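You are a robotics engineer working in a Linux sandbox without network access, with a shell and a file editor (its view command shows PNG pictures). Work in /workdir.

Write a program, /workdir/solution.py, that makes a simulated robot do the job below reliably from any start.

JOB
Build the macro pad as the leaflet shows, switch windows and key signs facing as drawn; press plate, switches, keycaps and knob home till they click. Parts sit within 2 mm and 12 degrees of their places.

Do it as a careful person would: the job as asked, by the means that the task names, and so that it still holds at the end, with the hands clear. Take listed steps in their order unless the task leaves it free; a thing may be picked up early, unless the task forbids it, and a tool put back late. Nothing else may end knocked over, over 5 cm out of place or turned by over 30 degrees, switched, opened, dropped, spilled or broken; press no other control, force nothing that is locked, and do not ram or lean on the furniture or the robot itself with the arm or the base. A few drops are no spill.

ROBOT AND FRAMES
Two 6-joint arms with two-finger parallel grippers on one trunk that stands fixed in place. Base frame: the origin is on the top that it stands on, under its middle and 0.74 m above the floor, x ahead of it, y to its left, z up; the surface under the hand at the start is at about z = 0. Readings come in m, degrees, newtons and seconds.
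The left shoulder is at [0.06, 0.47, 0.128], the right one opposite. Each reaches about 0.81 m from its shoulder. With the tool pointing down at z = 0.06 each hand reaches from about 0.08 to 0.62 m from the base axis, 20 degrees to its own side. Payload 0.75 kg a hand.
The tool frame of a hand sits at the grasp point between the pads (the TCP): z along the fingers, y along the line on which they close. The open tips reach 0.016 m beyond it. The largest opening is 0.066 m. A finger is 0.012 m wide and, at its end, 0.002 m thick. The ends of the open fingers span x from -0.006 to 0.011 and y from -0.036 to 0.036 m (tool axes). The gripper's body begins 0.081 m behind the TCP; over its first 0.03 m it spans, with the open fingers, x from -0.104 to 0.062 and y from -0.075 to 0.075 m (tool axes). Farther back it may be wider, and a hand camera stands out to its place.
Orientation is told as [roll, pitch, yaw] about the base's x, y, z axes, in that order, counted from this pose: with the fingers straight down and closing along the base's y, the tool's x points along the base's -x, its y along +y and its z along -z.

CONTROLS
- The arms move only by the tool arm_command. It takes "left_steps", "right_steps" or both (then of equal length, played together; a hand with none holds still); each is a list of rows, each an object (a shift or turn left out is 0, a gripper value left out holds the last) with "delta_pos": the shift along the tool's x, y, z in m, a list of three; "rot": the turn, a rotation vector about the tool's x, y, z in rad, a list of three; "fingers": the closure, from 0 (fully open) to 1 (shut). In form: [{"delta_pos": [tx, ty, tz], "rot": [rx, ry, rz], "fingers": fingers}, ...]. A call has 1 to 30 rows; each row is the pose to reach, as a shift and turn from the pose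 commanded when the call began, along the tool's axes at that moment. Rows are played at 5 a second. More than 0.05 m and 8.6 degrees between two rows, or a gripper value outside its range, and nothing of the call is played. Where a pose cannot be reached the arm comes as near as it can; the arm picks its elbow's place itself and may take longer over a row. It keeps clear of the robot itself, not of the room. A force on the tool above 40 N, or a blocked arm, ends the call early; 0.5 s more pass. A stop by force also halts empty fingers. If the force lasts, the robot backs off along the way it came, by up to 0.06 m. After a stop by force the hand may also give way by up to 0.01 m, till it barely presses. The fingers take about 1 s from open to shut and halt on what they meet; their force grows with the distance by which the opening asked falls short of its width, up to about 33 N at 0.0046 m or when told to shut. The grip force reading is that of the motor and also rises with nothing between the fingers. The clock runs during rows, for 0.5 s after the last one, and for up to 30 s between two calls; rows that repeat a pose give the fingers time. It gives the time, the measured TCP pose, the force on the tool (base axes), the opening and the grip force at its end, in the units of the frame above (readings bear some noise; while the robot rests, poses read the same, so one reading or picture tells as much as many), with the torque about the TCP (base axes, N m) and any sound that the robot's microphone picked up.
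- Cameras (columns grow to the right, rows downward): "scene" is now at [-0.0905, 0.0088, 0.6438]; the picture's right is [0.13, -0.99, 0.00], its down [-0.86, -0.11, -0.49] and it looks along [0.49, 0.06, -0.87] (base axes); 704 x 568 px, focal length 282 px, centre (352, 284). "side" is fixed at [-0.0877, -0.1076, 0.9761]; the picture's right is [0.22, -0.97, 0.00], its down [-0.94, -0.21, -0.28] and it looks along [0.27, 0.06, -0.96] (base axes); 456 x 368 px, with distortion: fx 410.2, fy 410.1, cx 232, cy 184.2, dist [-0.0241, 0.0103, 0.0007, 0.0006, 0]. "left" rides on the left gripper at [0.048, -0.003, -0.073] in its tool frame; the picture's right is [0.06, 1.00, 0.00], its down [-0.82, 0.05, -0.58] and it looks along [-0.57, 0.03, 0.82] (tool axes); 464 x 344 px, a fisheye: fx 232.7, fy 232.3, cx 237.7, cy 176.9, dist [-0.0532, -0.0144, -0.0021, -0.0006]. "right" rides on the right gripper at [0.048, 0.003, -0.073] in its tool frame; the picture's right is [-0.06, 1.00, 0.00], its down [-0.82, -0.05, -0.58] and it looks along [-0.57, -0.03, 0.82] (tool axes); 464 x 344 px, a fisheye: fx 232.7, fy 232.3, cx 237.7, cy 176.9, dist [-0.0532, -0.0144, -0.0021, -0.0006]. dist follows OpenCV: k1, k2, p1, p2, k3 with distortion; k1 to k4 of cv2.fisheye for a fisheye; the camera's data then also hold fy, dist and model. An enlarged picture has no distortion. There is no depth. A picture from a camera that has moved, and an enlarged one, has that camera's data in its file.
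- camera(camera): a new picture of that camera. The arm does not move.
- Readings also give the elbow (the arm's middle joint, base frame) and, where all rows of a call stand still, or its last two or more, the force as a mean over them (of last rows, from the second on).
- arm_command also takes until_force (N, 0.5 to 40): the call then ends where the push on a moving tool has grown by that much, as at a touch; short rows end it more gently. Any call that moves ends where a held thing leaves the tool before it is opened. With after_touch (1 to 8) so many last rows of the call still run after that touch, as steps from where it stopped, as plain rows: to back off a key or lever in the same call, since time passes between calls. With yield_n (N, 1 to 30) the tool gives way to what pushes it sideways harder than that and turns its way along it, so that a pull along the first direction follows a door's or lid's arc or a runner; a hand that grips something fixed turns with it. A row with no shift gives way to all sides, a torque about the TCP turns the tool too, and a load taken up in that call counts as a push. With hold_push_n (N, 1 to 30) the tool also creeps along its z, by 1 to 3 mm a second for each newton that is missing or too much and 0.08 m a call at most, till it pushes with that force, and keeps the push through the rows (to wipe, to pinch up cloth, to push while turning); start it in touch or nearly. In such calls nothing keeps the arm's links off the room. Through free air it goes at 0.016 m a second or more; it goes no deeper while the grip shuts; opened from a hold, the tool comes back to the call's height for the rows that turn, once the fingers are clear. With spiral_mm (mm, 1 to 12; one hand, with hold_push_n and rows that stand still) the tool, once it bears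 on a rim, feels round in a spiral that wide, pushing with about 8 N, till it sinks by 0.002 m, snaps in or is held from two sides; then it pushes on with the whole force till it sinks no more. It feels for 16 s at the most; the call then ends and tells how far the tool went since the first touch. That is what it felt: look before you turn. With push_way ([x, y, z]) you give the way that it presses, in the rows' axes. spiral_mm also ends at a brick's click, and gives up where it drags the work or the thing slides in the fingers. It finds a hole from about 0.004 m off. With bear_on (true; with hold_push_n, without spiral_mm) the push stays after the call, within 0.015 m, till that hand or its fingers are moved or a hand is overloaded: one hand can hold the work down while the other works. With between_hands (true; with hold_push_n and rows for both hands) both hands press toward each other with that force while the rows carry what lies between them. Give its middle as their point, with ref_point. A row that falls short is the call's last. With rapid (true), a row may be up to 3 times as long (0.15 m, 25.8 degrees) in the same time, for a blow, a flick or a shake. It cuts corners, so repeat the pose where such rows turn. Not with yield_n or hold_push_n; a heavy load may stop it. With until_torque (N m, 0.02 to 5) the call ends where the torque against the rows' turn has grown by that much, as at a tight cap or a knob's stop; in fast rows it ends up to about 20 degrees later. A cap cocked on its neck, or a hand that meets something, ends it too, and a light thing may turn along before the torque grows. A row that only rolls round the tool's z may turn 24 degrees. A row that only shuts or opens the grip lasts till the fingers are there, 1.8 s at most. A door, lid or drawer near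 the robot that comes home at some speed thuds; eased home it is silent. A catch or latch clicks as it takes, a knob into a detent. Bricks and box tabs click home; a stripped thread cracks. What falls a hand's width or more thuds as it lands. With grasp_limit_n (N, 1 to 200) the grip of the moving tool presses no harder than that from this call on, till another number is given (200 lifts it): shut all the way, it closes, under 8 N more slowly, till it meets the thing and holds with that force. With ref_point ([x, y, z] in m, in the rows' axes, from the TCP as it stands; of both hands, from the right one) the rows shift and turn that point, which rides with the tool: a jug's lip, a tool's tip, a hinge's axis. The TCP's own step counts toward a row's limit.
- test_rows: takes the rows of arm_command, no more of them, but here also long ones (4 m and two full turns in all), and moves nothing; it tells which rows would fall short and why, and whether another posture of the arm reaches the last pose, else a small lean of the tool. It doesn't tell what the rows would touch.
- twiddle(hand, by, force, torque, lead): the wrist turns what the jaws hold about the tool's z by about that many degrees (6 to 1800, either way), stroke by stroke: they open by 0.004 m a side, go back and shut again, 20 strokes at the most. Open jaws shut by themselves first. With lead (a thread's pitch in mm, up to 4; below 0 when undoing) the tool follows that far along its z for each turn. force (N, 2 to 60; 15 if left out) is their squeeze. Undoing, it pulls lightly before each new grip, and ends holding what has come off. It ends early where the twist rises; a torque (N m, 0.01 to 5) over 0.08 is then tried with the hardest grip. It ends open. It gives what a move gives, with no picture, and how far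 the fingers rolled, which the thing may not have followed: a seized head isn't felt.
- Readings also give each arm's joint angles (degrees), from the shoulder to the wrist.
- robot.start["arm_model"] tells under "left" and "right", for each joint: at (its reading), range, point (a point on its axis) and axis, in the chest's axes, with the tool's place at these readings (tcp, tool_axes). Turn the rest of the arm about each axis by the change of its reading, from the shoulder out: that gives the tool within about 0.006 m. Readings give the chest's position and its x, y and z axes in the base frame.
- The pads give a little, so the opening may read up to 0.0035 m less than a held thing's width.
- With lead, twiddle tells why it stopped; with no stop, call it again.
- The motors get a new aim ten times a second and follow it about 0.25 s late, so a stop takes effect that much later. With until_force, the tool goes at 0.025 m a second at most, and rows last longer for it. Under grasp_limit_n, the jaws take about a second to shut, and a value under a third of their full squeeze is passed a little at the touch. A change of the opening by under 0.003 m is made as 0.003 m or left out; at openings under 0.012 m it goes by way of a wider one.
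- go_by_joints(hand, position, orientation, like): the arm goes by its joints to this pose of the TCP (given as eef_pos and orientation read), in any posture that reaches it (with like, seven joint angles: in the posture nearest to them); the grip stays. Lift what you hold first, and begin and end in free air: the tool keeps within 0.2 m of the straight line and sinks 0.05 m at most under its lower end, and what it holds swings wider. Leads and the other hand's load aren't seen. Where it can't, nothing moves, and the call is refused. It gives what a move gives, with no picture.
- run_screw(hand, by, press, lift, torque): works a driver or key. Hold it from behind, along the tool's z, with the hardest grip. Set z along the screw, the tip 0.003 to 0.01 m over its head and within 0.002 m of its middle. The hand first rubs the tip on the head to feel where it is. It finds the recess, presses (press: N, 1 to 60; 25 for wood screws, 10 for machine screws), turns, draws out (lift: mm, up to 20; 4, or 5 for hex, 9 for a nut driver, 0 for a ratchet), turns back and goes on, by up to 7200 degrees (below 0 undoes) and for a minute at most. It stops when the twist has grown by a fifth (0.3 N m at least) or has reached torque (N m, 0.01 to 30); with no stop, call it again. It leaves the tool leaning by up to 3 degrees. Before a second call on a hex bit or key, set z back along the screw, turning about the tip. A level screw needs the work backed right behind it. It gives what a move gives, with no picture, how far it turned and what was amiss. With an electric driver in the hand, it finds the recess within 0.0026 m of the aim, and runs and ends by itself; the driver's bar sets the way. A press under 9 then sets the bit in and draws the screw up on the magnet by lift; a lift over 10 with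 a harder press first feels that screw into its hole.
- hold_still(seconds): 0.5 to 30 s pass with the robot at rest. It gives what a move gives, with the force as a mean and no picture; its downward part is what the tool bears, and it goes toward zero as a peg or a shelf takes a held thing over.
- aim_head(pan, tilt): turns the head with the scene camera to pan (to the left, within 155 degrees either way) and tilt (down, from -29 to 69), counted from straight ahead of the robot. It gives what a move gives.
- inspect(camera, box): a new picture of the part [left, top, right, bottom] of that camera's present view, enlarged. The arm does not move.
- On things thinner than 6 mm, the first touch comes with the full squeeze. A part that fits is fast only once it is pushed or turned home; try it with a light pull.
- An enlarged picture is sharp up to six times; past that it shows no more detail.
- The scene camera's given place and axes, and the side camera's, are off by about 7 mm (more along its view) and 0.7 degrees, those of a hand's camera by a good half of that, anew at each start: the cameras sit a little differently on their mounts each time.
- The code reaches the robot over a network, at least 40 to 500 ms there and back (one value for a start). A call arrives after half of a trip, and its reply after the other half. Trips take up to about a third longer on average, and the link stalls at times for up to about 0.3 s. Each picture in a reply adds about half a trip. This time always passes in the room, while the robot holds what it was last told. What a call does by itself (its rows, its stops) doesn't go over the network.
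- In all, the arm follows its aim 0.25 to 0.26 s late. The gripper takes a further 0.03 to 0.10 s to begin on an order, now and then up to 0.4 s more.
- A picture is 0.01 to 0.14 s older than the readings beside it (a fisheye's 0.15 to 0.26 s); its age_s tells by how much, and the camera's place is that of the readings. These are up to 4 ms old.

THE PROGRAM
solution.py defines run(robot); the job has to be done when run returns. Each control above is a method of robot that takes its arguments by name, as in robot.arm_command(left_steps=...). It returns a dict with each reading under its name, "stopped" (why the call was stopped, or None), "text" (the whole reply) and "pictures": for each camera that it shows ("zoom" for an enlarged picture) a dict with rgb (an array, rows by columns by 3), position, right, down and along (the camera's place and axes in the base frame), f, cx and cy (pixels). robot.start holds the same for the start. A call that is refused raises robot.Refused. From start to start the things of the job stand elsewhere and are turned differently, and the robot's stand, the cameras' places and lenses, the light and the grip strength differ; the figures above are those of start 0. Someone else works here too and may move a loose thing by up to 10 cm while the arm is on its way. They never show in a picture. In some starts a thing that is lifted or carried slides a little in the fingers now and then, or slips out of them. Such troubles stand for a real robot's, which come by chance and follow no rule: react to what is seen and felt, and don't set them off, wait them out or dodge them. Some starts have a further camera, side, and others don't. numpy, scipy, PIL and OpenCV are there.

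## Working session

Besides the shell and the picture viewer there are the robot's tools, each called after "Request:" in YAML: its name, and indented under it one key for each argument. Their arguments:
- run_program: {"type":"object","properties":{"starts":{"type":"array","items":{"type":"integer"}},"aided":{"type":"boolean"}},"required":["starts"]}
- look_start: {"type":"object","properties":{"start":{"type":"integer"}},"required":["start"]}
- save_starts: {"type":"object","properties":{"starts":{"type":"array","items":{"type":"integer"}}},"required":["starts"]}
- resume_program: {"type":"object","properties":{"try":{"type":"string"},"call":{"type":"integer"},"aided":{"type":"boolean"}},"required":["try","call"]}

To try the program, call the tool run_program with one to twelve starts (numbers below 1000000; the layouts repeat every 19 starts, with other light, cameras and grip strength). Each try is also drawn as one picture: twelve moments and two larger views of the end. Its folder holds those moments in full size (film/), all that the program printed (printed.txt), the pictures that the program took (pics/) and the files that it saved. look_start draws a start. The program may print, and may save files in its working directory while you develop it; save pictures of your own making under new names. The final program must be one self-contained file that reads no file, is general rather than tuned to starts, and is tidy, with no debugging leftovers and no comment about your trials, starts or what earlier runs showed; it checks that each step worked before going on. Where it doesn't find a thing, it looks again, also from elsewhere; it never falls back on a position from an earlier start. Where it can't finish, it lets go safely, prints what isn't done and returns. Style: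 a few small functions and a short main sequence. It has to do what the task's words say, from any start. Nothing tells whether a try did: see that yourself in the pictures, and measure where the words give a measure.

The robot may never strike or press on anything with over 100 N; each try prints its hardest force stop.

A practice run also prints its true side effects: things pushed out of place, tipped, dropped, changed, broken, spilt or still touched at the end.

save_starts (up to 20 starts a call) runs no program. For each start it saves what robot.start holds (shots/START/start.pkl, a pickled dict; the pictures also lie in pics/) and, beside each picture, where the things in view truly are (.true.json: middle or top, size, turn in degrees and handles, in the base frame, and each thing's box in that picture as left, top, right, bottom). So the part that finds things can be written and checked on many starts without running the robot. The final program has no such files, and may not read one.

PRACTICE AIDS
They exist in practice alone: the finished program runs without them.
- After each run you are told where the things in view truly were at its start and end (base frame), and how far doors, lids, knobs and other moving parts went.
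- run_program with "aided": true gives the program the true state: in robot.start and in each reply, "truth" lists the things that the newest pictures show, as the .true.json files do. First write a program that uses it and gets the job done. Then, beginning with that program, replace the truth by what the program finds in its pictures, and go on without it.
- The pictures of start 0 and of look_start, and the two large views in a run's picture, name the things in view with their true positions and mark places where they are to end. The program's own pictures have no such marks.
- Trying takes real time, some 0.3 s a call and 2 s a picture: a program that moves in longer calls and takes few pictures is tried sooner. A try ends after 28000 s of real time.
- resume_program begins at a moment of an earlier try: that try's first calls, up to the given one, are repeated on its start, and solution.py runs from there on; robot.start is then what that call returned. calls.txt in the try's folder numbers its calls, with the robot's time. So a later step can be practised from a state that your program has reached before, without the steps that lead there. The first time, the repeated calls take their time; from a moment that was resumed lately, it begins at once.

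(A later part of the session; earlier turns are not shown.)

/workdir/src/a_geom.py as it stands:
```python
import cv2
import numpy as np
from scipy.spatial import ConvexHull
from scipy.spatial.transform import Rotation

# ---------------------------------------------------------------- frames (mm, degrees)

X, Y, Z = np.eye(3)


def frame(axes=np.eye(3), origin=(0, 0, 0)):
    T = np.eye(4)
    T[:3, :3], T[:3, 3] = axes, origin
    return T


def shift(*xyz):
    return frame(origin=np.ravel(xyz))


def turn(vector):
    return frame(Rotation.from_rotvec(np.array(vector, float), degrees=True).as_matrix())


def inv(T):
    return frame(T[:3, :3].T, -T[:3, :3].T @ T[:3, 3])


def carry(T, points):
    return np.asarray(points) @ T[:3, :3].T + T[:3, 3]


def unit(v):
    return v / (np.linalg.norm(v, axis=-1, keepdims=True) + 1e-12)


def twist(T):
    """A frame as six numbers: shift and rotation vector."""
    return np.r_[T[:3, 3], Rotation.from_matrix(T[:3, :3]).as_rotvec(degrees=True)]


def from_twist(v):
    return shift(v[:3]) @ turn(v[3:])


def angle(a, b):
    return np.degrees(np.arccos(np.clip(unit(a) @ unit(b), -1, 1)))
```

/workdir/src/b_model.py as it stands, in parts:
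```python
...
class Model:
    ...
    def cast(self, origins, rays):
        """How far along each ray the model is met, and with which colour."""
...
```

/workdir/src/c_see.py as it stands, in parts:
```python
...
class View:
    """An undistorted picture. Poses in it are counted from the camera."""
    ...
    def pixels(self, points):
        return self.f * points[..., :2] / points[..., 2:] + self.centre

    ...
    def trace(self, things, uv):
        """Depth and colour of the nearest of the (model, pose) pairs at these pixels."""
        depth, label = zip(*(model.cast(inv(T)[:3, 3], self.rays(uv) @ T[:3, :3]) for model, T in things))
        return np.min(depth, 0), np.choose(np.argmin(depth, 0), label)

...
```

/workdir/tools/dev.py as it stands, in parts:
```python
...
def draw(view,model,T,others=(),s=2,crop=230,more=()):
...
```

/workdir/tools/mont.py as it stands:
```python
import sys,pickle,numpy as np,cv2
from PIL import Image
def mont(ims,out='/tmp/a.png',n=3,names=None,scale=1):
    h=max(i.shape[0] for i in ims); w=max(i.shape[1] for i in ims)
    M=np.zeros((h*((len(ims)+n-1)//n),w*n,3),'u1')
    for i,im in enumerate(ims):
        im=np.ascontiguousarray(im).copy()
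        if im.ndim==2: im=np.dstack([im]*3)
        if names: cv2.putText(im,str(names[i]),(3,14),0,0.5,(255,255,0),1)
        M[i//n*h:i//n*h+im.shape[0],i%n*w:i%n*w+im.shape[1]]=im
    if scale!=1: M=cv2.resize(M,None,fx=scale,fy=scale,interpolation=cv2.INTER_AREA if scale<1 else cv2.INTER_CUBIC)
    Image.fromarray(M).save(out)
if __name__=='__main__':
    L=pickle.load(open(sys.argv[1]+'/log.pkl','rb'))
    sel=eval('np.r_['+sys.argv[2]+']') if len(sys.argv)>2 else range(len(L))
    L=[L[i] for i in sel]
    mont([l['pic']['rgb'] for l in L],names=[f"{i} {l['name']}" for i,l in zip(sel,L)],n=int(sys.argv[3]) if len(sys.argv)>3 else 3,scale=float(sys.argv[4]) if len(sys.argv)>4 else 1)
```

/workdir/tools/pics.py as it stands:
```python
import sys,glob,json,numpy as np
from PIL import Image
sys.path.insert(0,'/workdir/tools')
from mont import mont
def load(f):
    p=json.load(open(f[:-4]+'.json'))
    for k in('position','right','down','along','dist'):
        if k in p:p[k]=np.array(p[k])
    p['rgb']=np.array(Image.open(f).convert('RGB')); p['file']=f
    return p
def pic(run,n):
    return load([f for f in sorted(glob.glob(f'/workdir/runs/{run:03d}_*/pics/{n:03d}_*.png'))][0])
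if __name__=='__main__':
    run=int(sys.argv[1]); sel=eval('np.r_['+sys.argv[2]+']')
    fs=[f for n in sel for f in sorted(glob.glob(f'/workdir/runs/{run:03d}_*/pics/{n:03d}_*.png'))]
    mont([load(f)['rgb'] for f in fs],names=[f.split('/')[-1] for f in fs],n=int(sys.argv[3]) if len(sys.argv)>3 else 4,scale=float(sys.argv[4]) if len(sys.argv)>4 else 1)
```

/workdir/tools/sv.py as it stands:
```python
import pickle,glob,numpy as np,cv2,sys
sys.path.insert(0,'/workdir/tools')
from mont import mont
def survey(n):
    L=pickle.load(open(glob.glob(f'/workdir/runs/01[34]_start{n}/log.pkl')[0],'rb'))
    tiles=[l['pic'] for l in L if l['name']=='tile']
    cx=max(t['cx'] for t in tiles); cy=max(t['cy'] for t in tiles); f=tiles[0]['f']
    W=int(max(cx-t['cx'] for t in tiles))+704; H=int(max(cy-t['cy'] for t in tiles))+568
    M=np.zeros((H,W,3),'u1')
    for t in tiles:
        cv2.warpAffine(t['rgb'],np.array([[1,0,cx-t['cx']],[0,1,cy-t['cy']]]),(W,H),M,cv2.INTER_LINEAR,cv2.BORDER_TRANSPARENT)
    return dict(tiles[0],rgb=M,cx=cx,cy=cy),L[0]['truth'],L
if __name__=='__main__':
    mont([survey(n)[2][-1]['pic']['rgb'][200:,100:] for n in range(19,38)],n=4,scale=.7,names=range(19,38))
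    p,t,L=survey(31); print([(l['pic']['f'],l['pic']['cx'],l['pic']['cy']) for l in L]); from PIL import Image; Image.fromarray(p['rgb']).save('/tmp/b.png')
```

View /tmp/a.png

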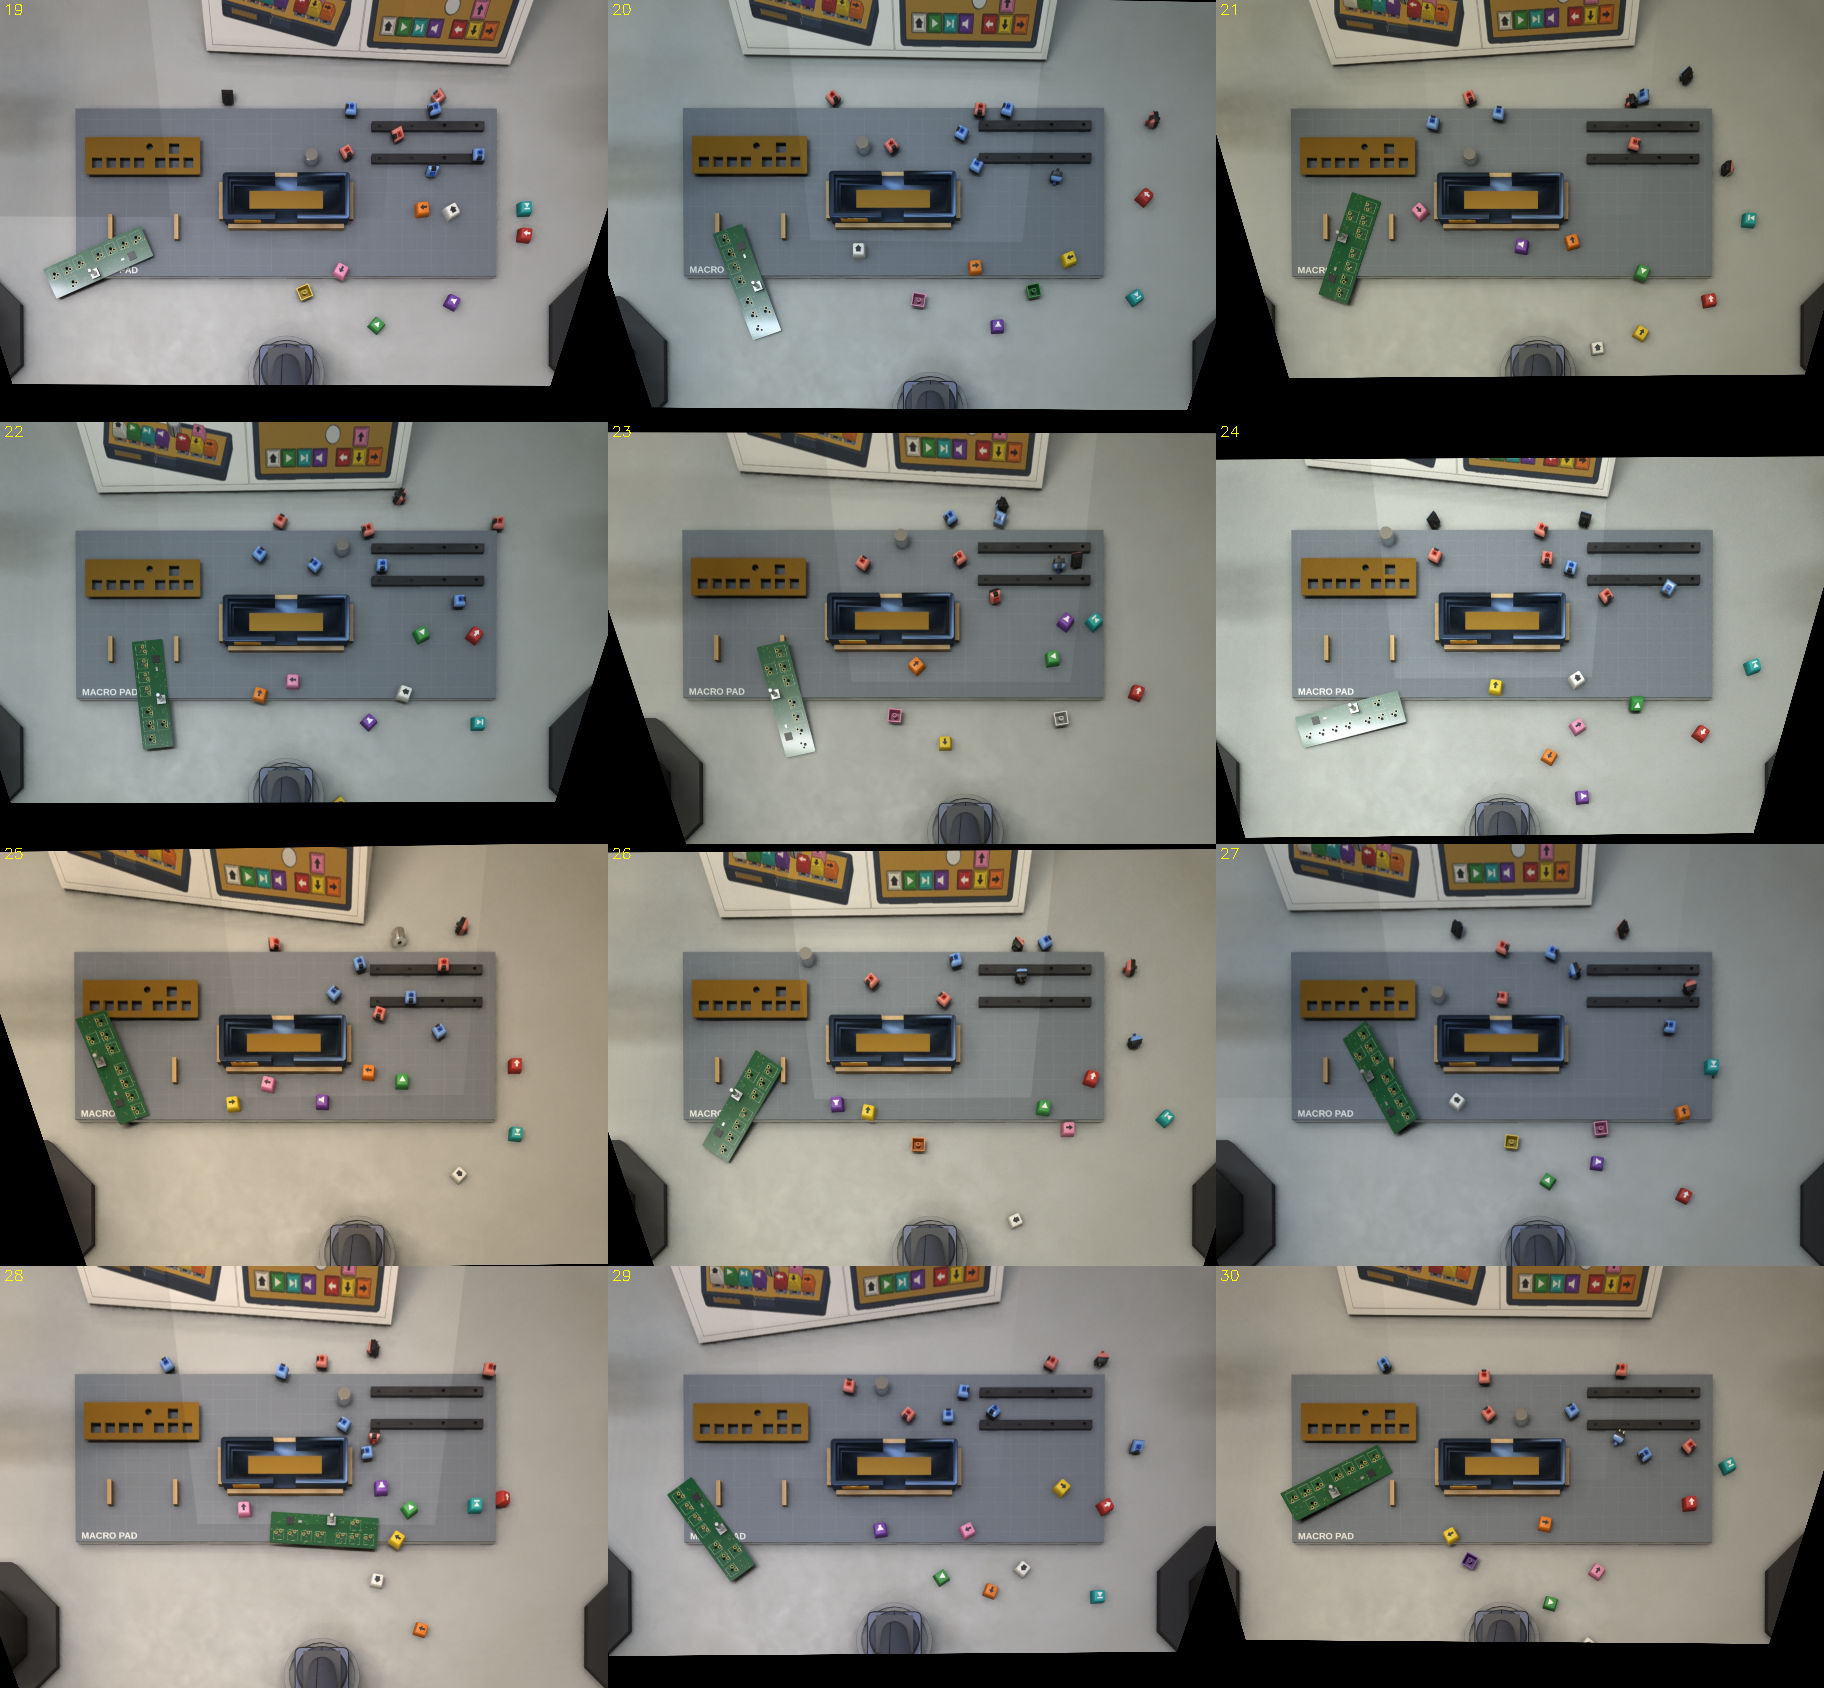

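```bash
cd /workdir && sed -i 's/^import cv2$/from functools import lru_cache\n\nimport cv2/; s/^from scipy.spatial import ConvexHull/from scipy.ndimage import gaussian_filter\nfrom scipy.spatial import ConvexHull/' src/a_geom.py && cat >> src/a_geom.py <<'E'


def swing(a, b):
    """The shortest turn that takes direction a to direction b."""
    return turn(unit(np.cross(a, b) + 1e-9 * X) * angle(a, b))
E
cat > src/e_find.py <<'E'

# ---------------------------------------------------------------- recognising loose parts

GRID = np.stack(np.meshgrid(*[1.5 * (np.arange(26) - 12.5)] * 2, [0]), -1)[:, :, 0]
OPPONENT = np.array([(.58, .58, .58), (1.4, -1.4, 0), (.8, .8, -1.6)], "f4").T


def patterns(patches):
    """Band-passed brightness and colour of square patches, for every small shift, as unit vectors."""
    patches = np.asarray(patches, "f4") @ OPPONENT
    bands = gaussian_filter(patches, (0, .6, .6, 0)) - gaussian_filter(patches, (0, 3, 3, 0))
    windows = np.lib.stride_tricks.sliding_window_view(bands, (20, 20), (1, 2))
    return unit(windows.reshape(len(patches), 7, 7, -1))


def drawing(model, axes):
    """The model as seen along the z of these axes, lit from the front."""
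    points = carry(shift(model.middle) @ axes, GRID.reshape(-1, 3) - 30 * Z)
    fine = [model.cast(points + axes[:3, :2] @ d, np.tile(axes[:3, 2], (len(points), 1)))[1]
            for d in ((.2, .55), (-.55, .2), (-.2, -.55), (.55, -.2))]
    return TINT[np.array(fine)].mean(0).reshape(GRID.shape)


@lru_cache(None)
def gallery(name, n=200):
    z, around = np.linspace(-1, 1, 2 * n + 1)[1::2], np.arange(n) * np.pi * (3 - 5 ** .5)
    axes = [swing(Z, way) for way in np.c_[np.sqrt(1 - z * z) * [np.cos(around), np.sin(around)].__class__ and np.sqrt(1 - z * z) * np.cos(around), np.sqrt(1 - z * z) * np.sin(around), z]]
    return axes, patterns([drawing(MODELS[name], a) for a in axes])[:, 3, 3].copy()


def patches(view, frames):
    uv = np.vstack([view.pixels(carry(T, GRID)) for T in frames])
    grain = max(1., .75 * view.f / frames[0][2, 3])
    small = cv2.resize(view.soft, None, fx=1 / grain, fy=1 / grain, interpolation=cv2.INTER_AREA)
    sampled = cv2.remap(small, ((uv + .5) / grain - .5).astype("f4"), None, cv2.INTER_LINEAR,
                        borderMode=cv2.BORDER_REPLICATE)
    return patterns(sampled.reshape(-1, *GRID.shape))


def likeness(view, model, T):
    """How much the picture looks like the model in this pose, up to 1."""
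    middle = carry(T, model.middle)
    sight = shift(middle) @ swing(Z, middle)
    drawn = patterns([drawing(model, frame((inv(T) @ sight)[:3, :3]))])
    return float(drawn[0, 3, 3] @ patches(view, [sight])[0, 3, 3])


def recognise(view, point, names, others=(), tries=6):
    """The part that best explains the picture round a point: (score, name, pose)."""
    frames = [shift(point) @ swing(Z, point) @ turn(Z * roll) for roll in range(0, 360, 15)]
    seen, guesses = patches(view, frames).reshape(24 * 49, -1), []
    for name in names:
        axes, drawn = gallery(name)
        match = (drawn @ seen.T).reshape(-1, 49)
        for k in np.argsort(-match.max(1))[:60]:
            v, u = divmod(match[k].argmax(), 7)
            T = frames[k % 24] @ shift(1.5 * u - 4.5, 1.5 * v - 4.5, 0) @ inv(shift(MODELS[name].middle) @ axes[k // 24])
            guesses.append((match[k].max(), name, T))
    distinct, fits = [], []
    for match, name, T in sorted(guesses, key=lambda guess: -guess[0]):
        axes = T[:3, 2:3] if name == "knob" else T[:3, :3]
        if len(fits) < tries and not any(n == name and (a * axes).sum(0).min() > .85 for n, a in distinct):
            distinct.append((name, axes))
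            T, score = view.fit(MODELS[name], T, others, slack=(8, 15))
            fits.append((score * likeness(view, MODELS[name], T), name, T,score,match))
    return max(fits, key=lambda fit: fit[0])


def spots(view, camera, height, ignore=()):
    """Places on a level plane, as camera points, where something of a part's size stands out."""
    rays = view.rays(view.size * np.array([(0., 0), (0, 1), (1, 0), (1, 1)])) @ camera[:3, :3].T
    corners = camera[:2, 3] + rays[:, :2] * ((height - camera[2, 3]) / np.minimum(rays[:, 2], -.2))[:, None]
    ground = np.stack(np.meshgrid(*map(np.arange, corners.min(0), corners.max(0)), [height]), -1)[:, :, 0]
    ground = carry(inv(camera), ground)
    uv = view.pixels(ground).astype("f4")
    top = cv2.remap(view.soft, uv, None, cv2.INTER_LINEAR, borderMode=cv2.BORDER_REPLICATE)
    plain = cv2.medianBlur((255 * top).astype("u1"), 45) / np.float32(255)
    odd = np.minimum(np.linalg.norm((top - plain) @ OPPONENT, axis=2) / .12, 1)
    odd *= ((uv > 0) & (uv < view.size)).all(2)
    if ignore:
        depth, label = view.trace(ignore, uv[odd > .2])
        odd[odd > .2] *= (label <= 1) | (np.linalg.norm(unit(top[odd > .2]) - unit(TINT[label]), axis=1) > .12)
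    odd = cv2.GaussianBlur(odd, (0, 0), 4)
    peaks = (odd == cv2.dilate(odd, np.ones((13, 13)))) & (odd > .3)
    return ground[peaks],odd[peaks],odd
E
python - <<'E'
s=open('/workdir/src/e_find.py').read()
a=s.index('    axes = [swing(Z, way)'); b=s.index('\n',a)
s=s[:a]+'    axes = [swing(Z, (r * np.cos(a), r * np.sin(a), h)) for h, r, a in zip(z, np.sqrt(1 - z * z), around)]'+s[b:]
open('/workdir/src/e_find.py','w').write(s)
E
cat > /tmp/m.py <<'E'
exec(open('tools/dev.py').read())
from sv import survey
Js=pickle.load(open('/tmp/J.pkl','rb'))
t0=time.time(); [gallery(n) for n in SMALL]; print('gallery',time.time()-t0)
res={}
for n in map(int,sys.argv[1:]):
    p,t,L=survey(n); v=View(p); t0=time.time(); J=Js[n]
    c=np.array(t[1]['centre'])*1000-[60,195,0]; cam=shift(c[0],c[1],29.5)@turn(-90*Z)@inv(J)
    P,o,odd=spots(v,cam,12,[(MODELS['jig'],J)]); W=carry(cam,P); k=(W[:,0]<c[0]+200)&(np.abs(W[:,1])<400); P=P[k];W=W[k];o=o[k]; t1=time.time()
    R=[recognise(v,x,SMALL) for x in P]; print(n,len(P),t1-t0,time.time()-t1)
    res[n]=(cam,R,o)
    ims=[];names=[]
    for r,oo in sorted(zip(R,o),key=lambda r:-r[0][0])[:30]:
        ims.append(draw(v,MODELS[r[1]],r[2],s=4,crop=90)); names.append('%s %.2f %.2f %.2f'%(r[1][:7],r[0],r[3],oo))
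    mont(ims,n=10,names=names)
E
OMP_NUM_THREADS=1 python /tmp/m.py 23
```

```text
gallery 3.4102659225463867
23 94 0.22430920600891113 24.58435344696045
```

```bash
cd /workdir; ls; cat src/a_geom.py src/b_model.py src/c_see.py
```

```text
pics
runs
shots
solution.py
src
start0
tools
from functools import lru_cache

import cv2
import numpy as np
from scipy.ndimage import gaussian_filter
from scipy.spatial import ConvexHull
from scipy.spatial.transform import Rotation

# ---------------------------------------------------------------- frames (mm, degrees)

X, Y, Z = np.eye(3)


def frame(axes=np.eye(3), origin=(0, 0, 0)):
    T = np.eye(4)
    T[:3, :3], T[:3, 3] = axes, origin
    return T


def shift(*xyz):
    return frame(origin=np.ravel(xyz))


def turn(vector):
    return frame(Rotation.from_rotvec(np.array(vector, float), degrees=True).as_matrix())


def inv(T):
    return frame(T[:3, :3].T, -T[:3, :3].T @ T[:3, 3])


def carry(T, points):
    return np.asarray(points) @ T[:3, :3].T + T[:3, 3]


def unit(v):
    return v / (np.linalg.norm(v, axis=-1, keepdims=True) + 1e-12)


def twist(T):
    """A frame as six numbers: shift and rotation vector."""
    return np.r_[T[:3, 3], Rotation.from_matrix(T[:3, :3]).as_rotvec(degrees=True)]


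def from_twist(v):
    return shift(v[:3]) @ turn(v[3:])


def angle(a, b):
    return np.degrees(np.arccos(np.clip(unit(a) @ unit(b), -1, 1)))



def swing(a, b):
    """The shortest turn that takes direction a to direction b."""
    return turn(unit(np.cross(a, b) + 1e-9 * X) * angle(a, b))

# ---------------------------------------------------------------- solid models

COLOURS = {
    "none": (.62, .63, .63), "mat": (.47, .50, .55), "wood": (.95, .78, .55), "brass": (.80, .58, .17),
    "rim": (.22, .28, .38), "black": (.12, .12, .12), "light": (.98, .98, .95), "board": (.12, .42, .22),
    "steel": (.60, .58, .53), "red top": (.98, .48, .42), "blue top": (.42, .62, .98),
    "red stem": (.70, .15, .13), "blue stem": (.12, .28, .72), "white": (.98, .98, .95),
    "green": (.20, .62, .26), "teal": (.12, .66, .68), "purple": (.47, .22, .72), "red": (.78, .16, .16),
    "yellow": (.95, .80, .15), "orange": (.98, .50, .15), "pink": (.98, .55, .78)}
COLOURS.update({name + " shade": np.multiply(rgb, .6) for name, rgb in COLOURS.items()})
TINT = np.sqrt(np.array(list(COLOURS.values()), "f4"))


class Model:
    """A union of convex solids, each given by a colour's name and its corners."""

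    def __init__(self, solids, step=.5):
        planes, points, ways = [], [], []
        for _, corners in solids:
            hull = ConvexHull(corners)
            planes.append(np.unique(hull.equations.round(5), axis=0))
            folds = (hull.equations[:, None, :3] * hull.equations[hull.neighbors, :3]).sum(2) < .9995
            for i, k in zip(*np.nonzero(folds & (hull.neighbors > np.arange(len(folds))[:, None]))):
                a, b = hull.points[np.delete(hull.simplices[i], k)]
                n = max(1, int(np.linalg.norm(b - a) / step))
                points.append(np.linspace(a, b, 2 * n + 1)[1::2])
                ways.append(np.tile(unit(b - a), (n, 1)))
        self.solids, self.points, self.ways = solids, np.vstack(points), np.vstack(ways)
        self.planes = [p.astype("f4") for p in planes]
        self.labels = [list(COLOURS).index(name) for name, _ in solids]
        self.corners = np.vstack([corners for _, corners in solids])
        self.middle = (self.corners.min(0) + self.corners.max(0)) / 2

    def cast(self, origins, rays):
        """How far along each ray the model is met, and with which colour."""
        depth, label = np.full(len(rays), np.inf, "f4"), np.zeros(len(rays), int)
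        origins, rays = np.atleast_2d(origins).T.astype("f4"), rays.T.astype("f4")
        for planes, colour in zip(self.planes, self.labels):
            slope = planes[:, :3] @ rays + 1e-12
            t = -(planes[:, :3] @ origins + planes[:, 3:]) / slope
            enter, leave = np.where(slope < 0, t, 0).max(0), np.where(slope > 0, t, 1e9).min(0)
            hit = (enter < leave) & (enter < depth)
            depth[hit], label[hit] = enter[hit], colour
        return depth, label


def slab(xs, ys, zs):
    return [(x, y, z) for x in xs for y in ys for z in zs]


def box(width, depth, *zs, r=0):
    """Corners of a centred rectangle, rounded by r, at the heights zs."""
    return [(sx * (width / 2 - r * a), sy * (depth / 2 - r * b), z) for z in zs
            for sx in (-1, 1) for sy in (-1, 1) for a, b in ((0, 1), (.293, .293), (1, 0))]


def disc(size, *zs, at=(0, 0), n=12):
    return [(at[0] + size / 2 * np.cos(a), at[1] + size / 2 * np.sin(a), z)
            for a in np.arange(n) * 2 * np.pi / n for z in zs]


def placed(solids, T):
    return [(name, carry(T, corners)) for name, corners in solids]

# ---------------------------------------------------------------- fitting models to pictures


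class View:
    """An undistorted picture. Poses in it are counted from the camera."""

    def __init__(self, picture):
        axes = Rotation.from_matrix(np.c_[picture["right"], picture["down"], picture["along"]])
        self.pose = frame(axes.as_matrix(), 1000 * np.array(picture["position"]))
        self.f, self.centre = picture["f"], np.array([picture["cx"], picture["cy"]]) - .5
        self.size = np.array(picture["rgb"].shape[1::-1])
        self.soft = cv2.GaussianBlur(np.sqrt(picture["rgb"].astype("f4") / 255), (0, 0), 1)

    def pixels(self, points):
        return self.f * points[..., :2] / points[..., 2:] + self.centre

    def rays(self, uv):
        return np.concatenate([(uv - self.centre) / self.f, np.ones_like(uv[..., :1])], -1)

    def trace(self, things, uv):
        """Depth and colour of the nearest of the (model, pose) pairs at these pixels."""
        depth, label = zip(*(model.cast(inv(T)[:3, 3], self.rays(uv) @ T[:3, :3]) for model, T in things))
        return np.min(depth, 0), np.choose(np.argmin(depth, 0), label)

    def outline(self, model, T, others=()):
        """Visible model points where the colour changes, with the normal and the change there."""
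        P = carry(T, model.points)
        uv = self.pixels(P)
        normal = unit(self.pixels(P + .01 * model.ways @ T[:3, :3].T) - uv)[:, ::-1] * [-1, 1]
        things = [(model, T), *others]
        k = np.flatnonzero((P[:, 2] > 5) & (uv > 4).all(1) & (uv < self.size - 5).all(1))
        k = k[self.trace(things, uv[k])[0] > P[k, 2] - .15]
        (near_a, a), (near_b, b) = (self.trace(things, uv[k] + side * normal[k]) for side in (-.8, .8))
        edge = (a != b) & (np.abs(np.minimum(near_a, near_b) / P[k, 2] - 1) < 10 / self.f)
        return model.points[k[edge]], normal[k[edge]], unit(TINT[b[edge]] - TINT[a[edge]])

    def edges(self, uv, normal, change, reach):
        """Distance along each normal to the best matching edge, and that edge's strength."""
        steps = np.arange(-reach - 2, reach + 3)
        line = (uv[:, None] + steps[:, None] * normal[:, None]).astype("f4")
        profile = cv2.remap(self.soft, line, None, cv2.INTER_LINEAR, borderMode=cv2.BORDER_REPLICATE)
        slope = (profile[:, 2:] - profile[:, :-2]) / 2
        match = np.maximum((slope * change[:, None]).sum(2), 0) + .15 * np.linalg.norm(slope, axis=2)
        a, b, c = match[:, :-2], match[:, 1:-1], match[:, 2:]
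        peaks = b * ((b >= a) & (b >= c)) * np.exp(-(steps[2:-2] / reach) ** 2)
        best = np.arange(len(uv)), peaks.argmax(1)
        fine = np.clip((a - c)[best] / np.minimum(2 * (a - 2 * b + c)[best], -1e-9), -.5, .5)
        return steps[2:-2][best[1]] + fine, np.minimum(peaks[best] / .02, 1)

    def fit(self, model, T, others=(), reaches=(2, 1.2, .8, .5, .4), slack=(20, 20)):
        """Pull the outline onto the picture's edges; gives the pose and a score from 0 to 1."""
        start, v, stiff = T, np.zeros(6), np.repeat(slack, 3) ** -2.
        for reach in reaches:
            points, normal, change = self.outline(model, T, others)
            if len(points) < 20:
                return T, 0
            reach = max(3, int(reach * self.f / T[2, 3]))
            uv = self.pixels(carry(T, points))
            distance, weight = self.edges(uv, normal, change, reach)

            def miss(v):
                return ((self.pixels(carry(start @ from_twist(v), points)) - uv) * normal).sum(1) - distance
            J = np.array([miss(v + e) - miss(v) for e in .01 * np.eye(6)]) / .01
            for spread in np.maximum(reach * np.array([.5, .35, .25, .2]), .6):
                r = miss(v)
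                W = J * weight / (1 + (r / spread) ** 2) ** 2 / 4
                v = v - np.linalg.solve(W @ J.T + np.diag(stiff), W @ r + stiff * v)
            T = start @ from_twist(v)
        return T, np.mean(weight * np.exp(-miss(v) ** 2 / 2))

    def seek(self, model, guesses, reach, others=(), keep=3, **options):
        """Slide each guess over the picture by up to reach, and fit the best few."""
        grain = max(1, reach * self.f / guesses[0][2, 3] / 24)
        small = cv2.resize(self.soft, None, fx=1 / grain, fy=1 / grain, interpolation=cv2.INTER_AREA)
        slope = np.stack(np.gradient(cv2.GaussianBlur(small, (0, 0), .8), axis=(1, 0)), 2)
        slope /= np.linalg.norm(slope, axis=(2, 3), keepdims=True) + .02
        slope = np.pad(slope.reshape(*small.shape[:2], 6), ((25, 25), (25, 25), (0, 0)))
        found = []
        for T in guesses:
            points, normal, change = self.outline(model, T, others)
            cells = np.round((self.pixels(carry(T, points)) + .5) / grain + .5).astype(int)
            match = np.zeros((49, 49))
            for (u, v), n, c in zip(cells, normal, change):
                match += slope[v:v + 49, u:u + 49] @ np.outer(n, c).ravel().astype("f4")
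            v, u = np.unravel_index(match.argmax(), match.shape)
            found.append((match.max() / (len(points) + 20), shift(np.r_[u - 24, v - 24, 0] * grain * T[2, 3] / self.f) @ T))
        found.sort(key=lambda pair: -pair[0])
        return max((self.fit(model, T, others, **options) for _, T in found[:keep]), key=lambda pair: pair[1])
```

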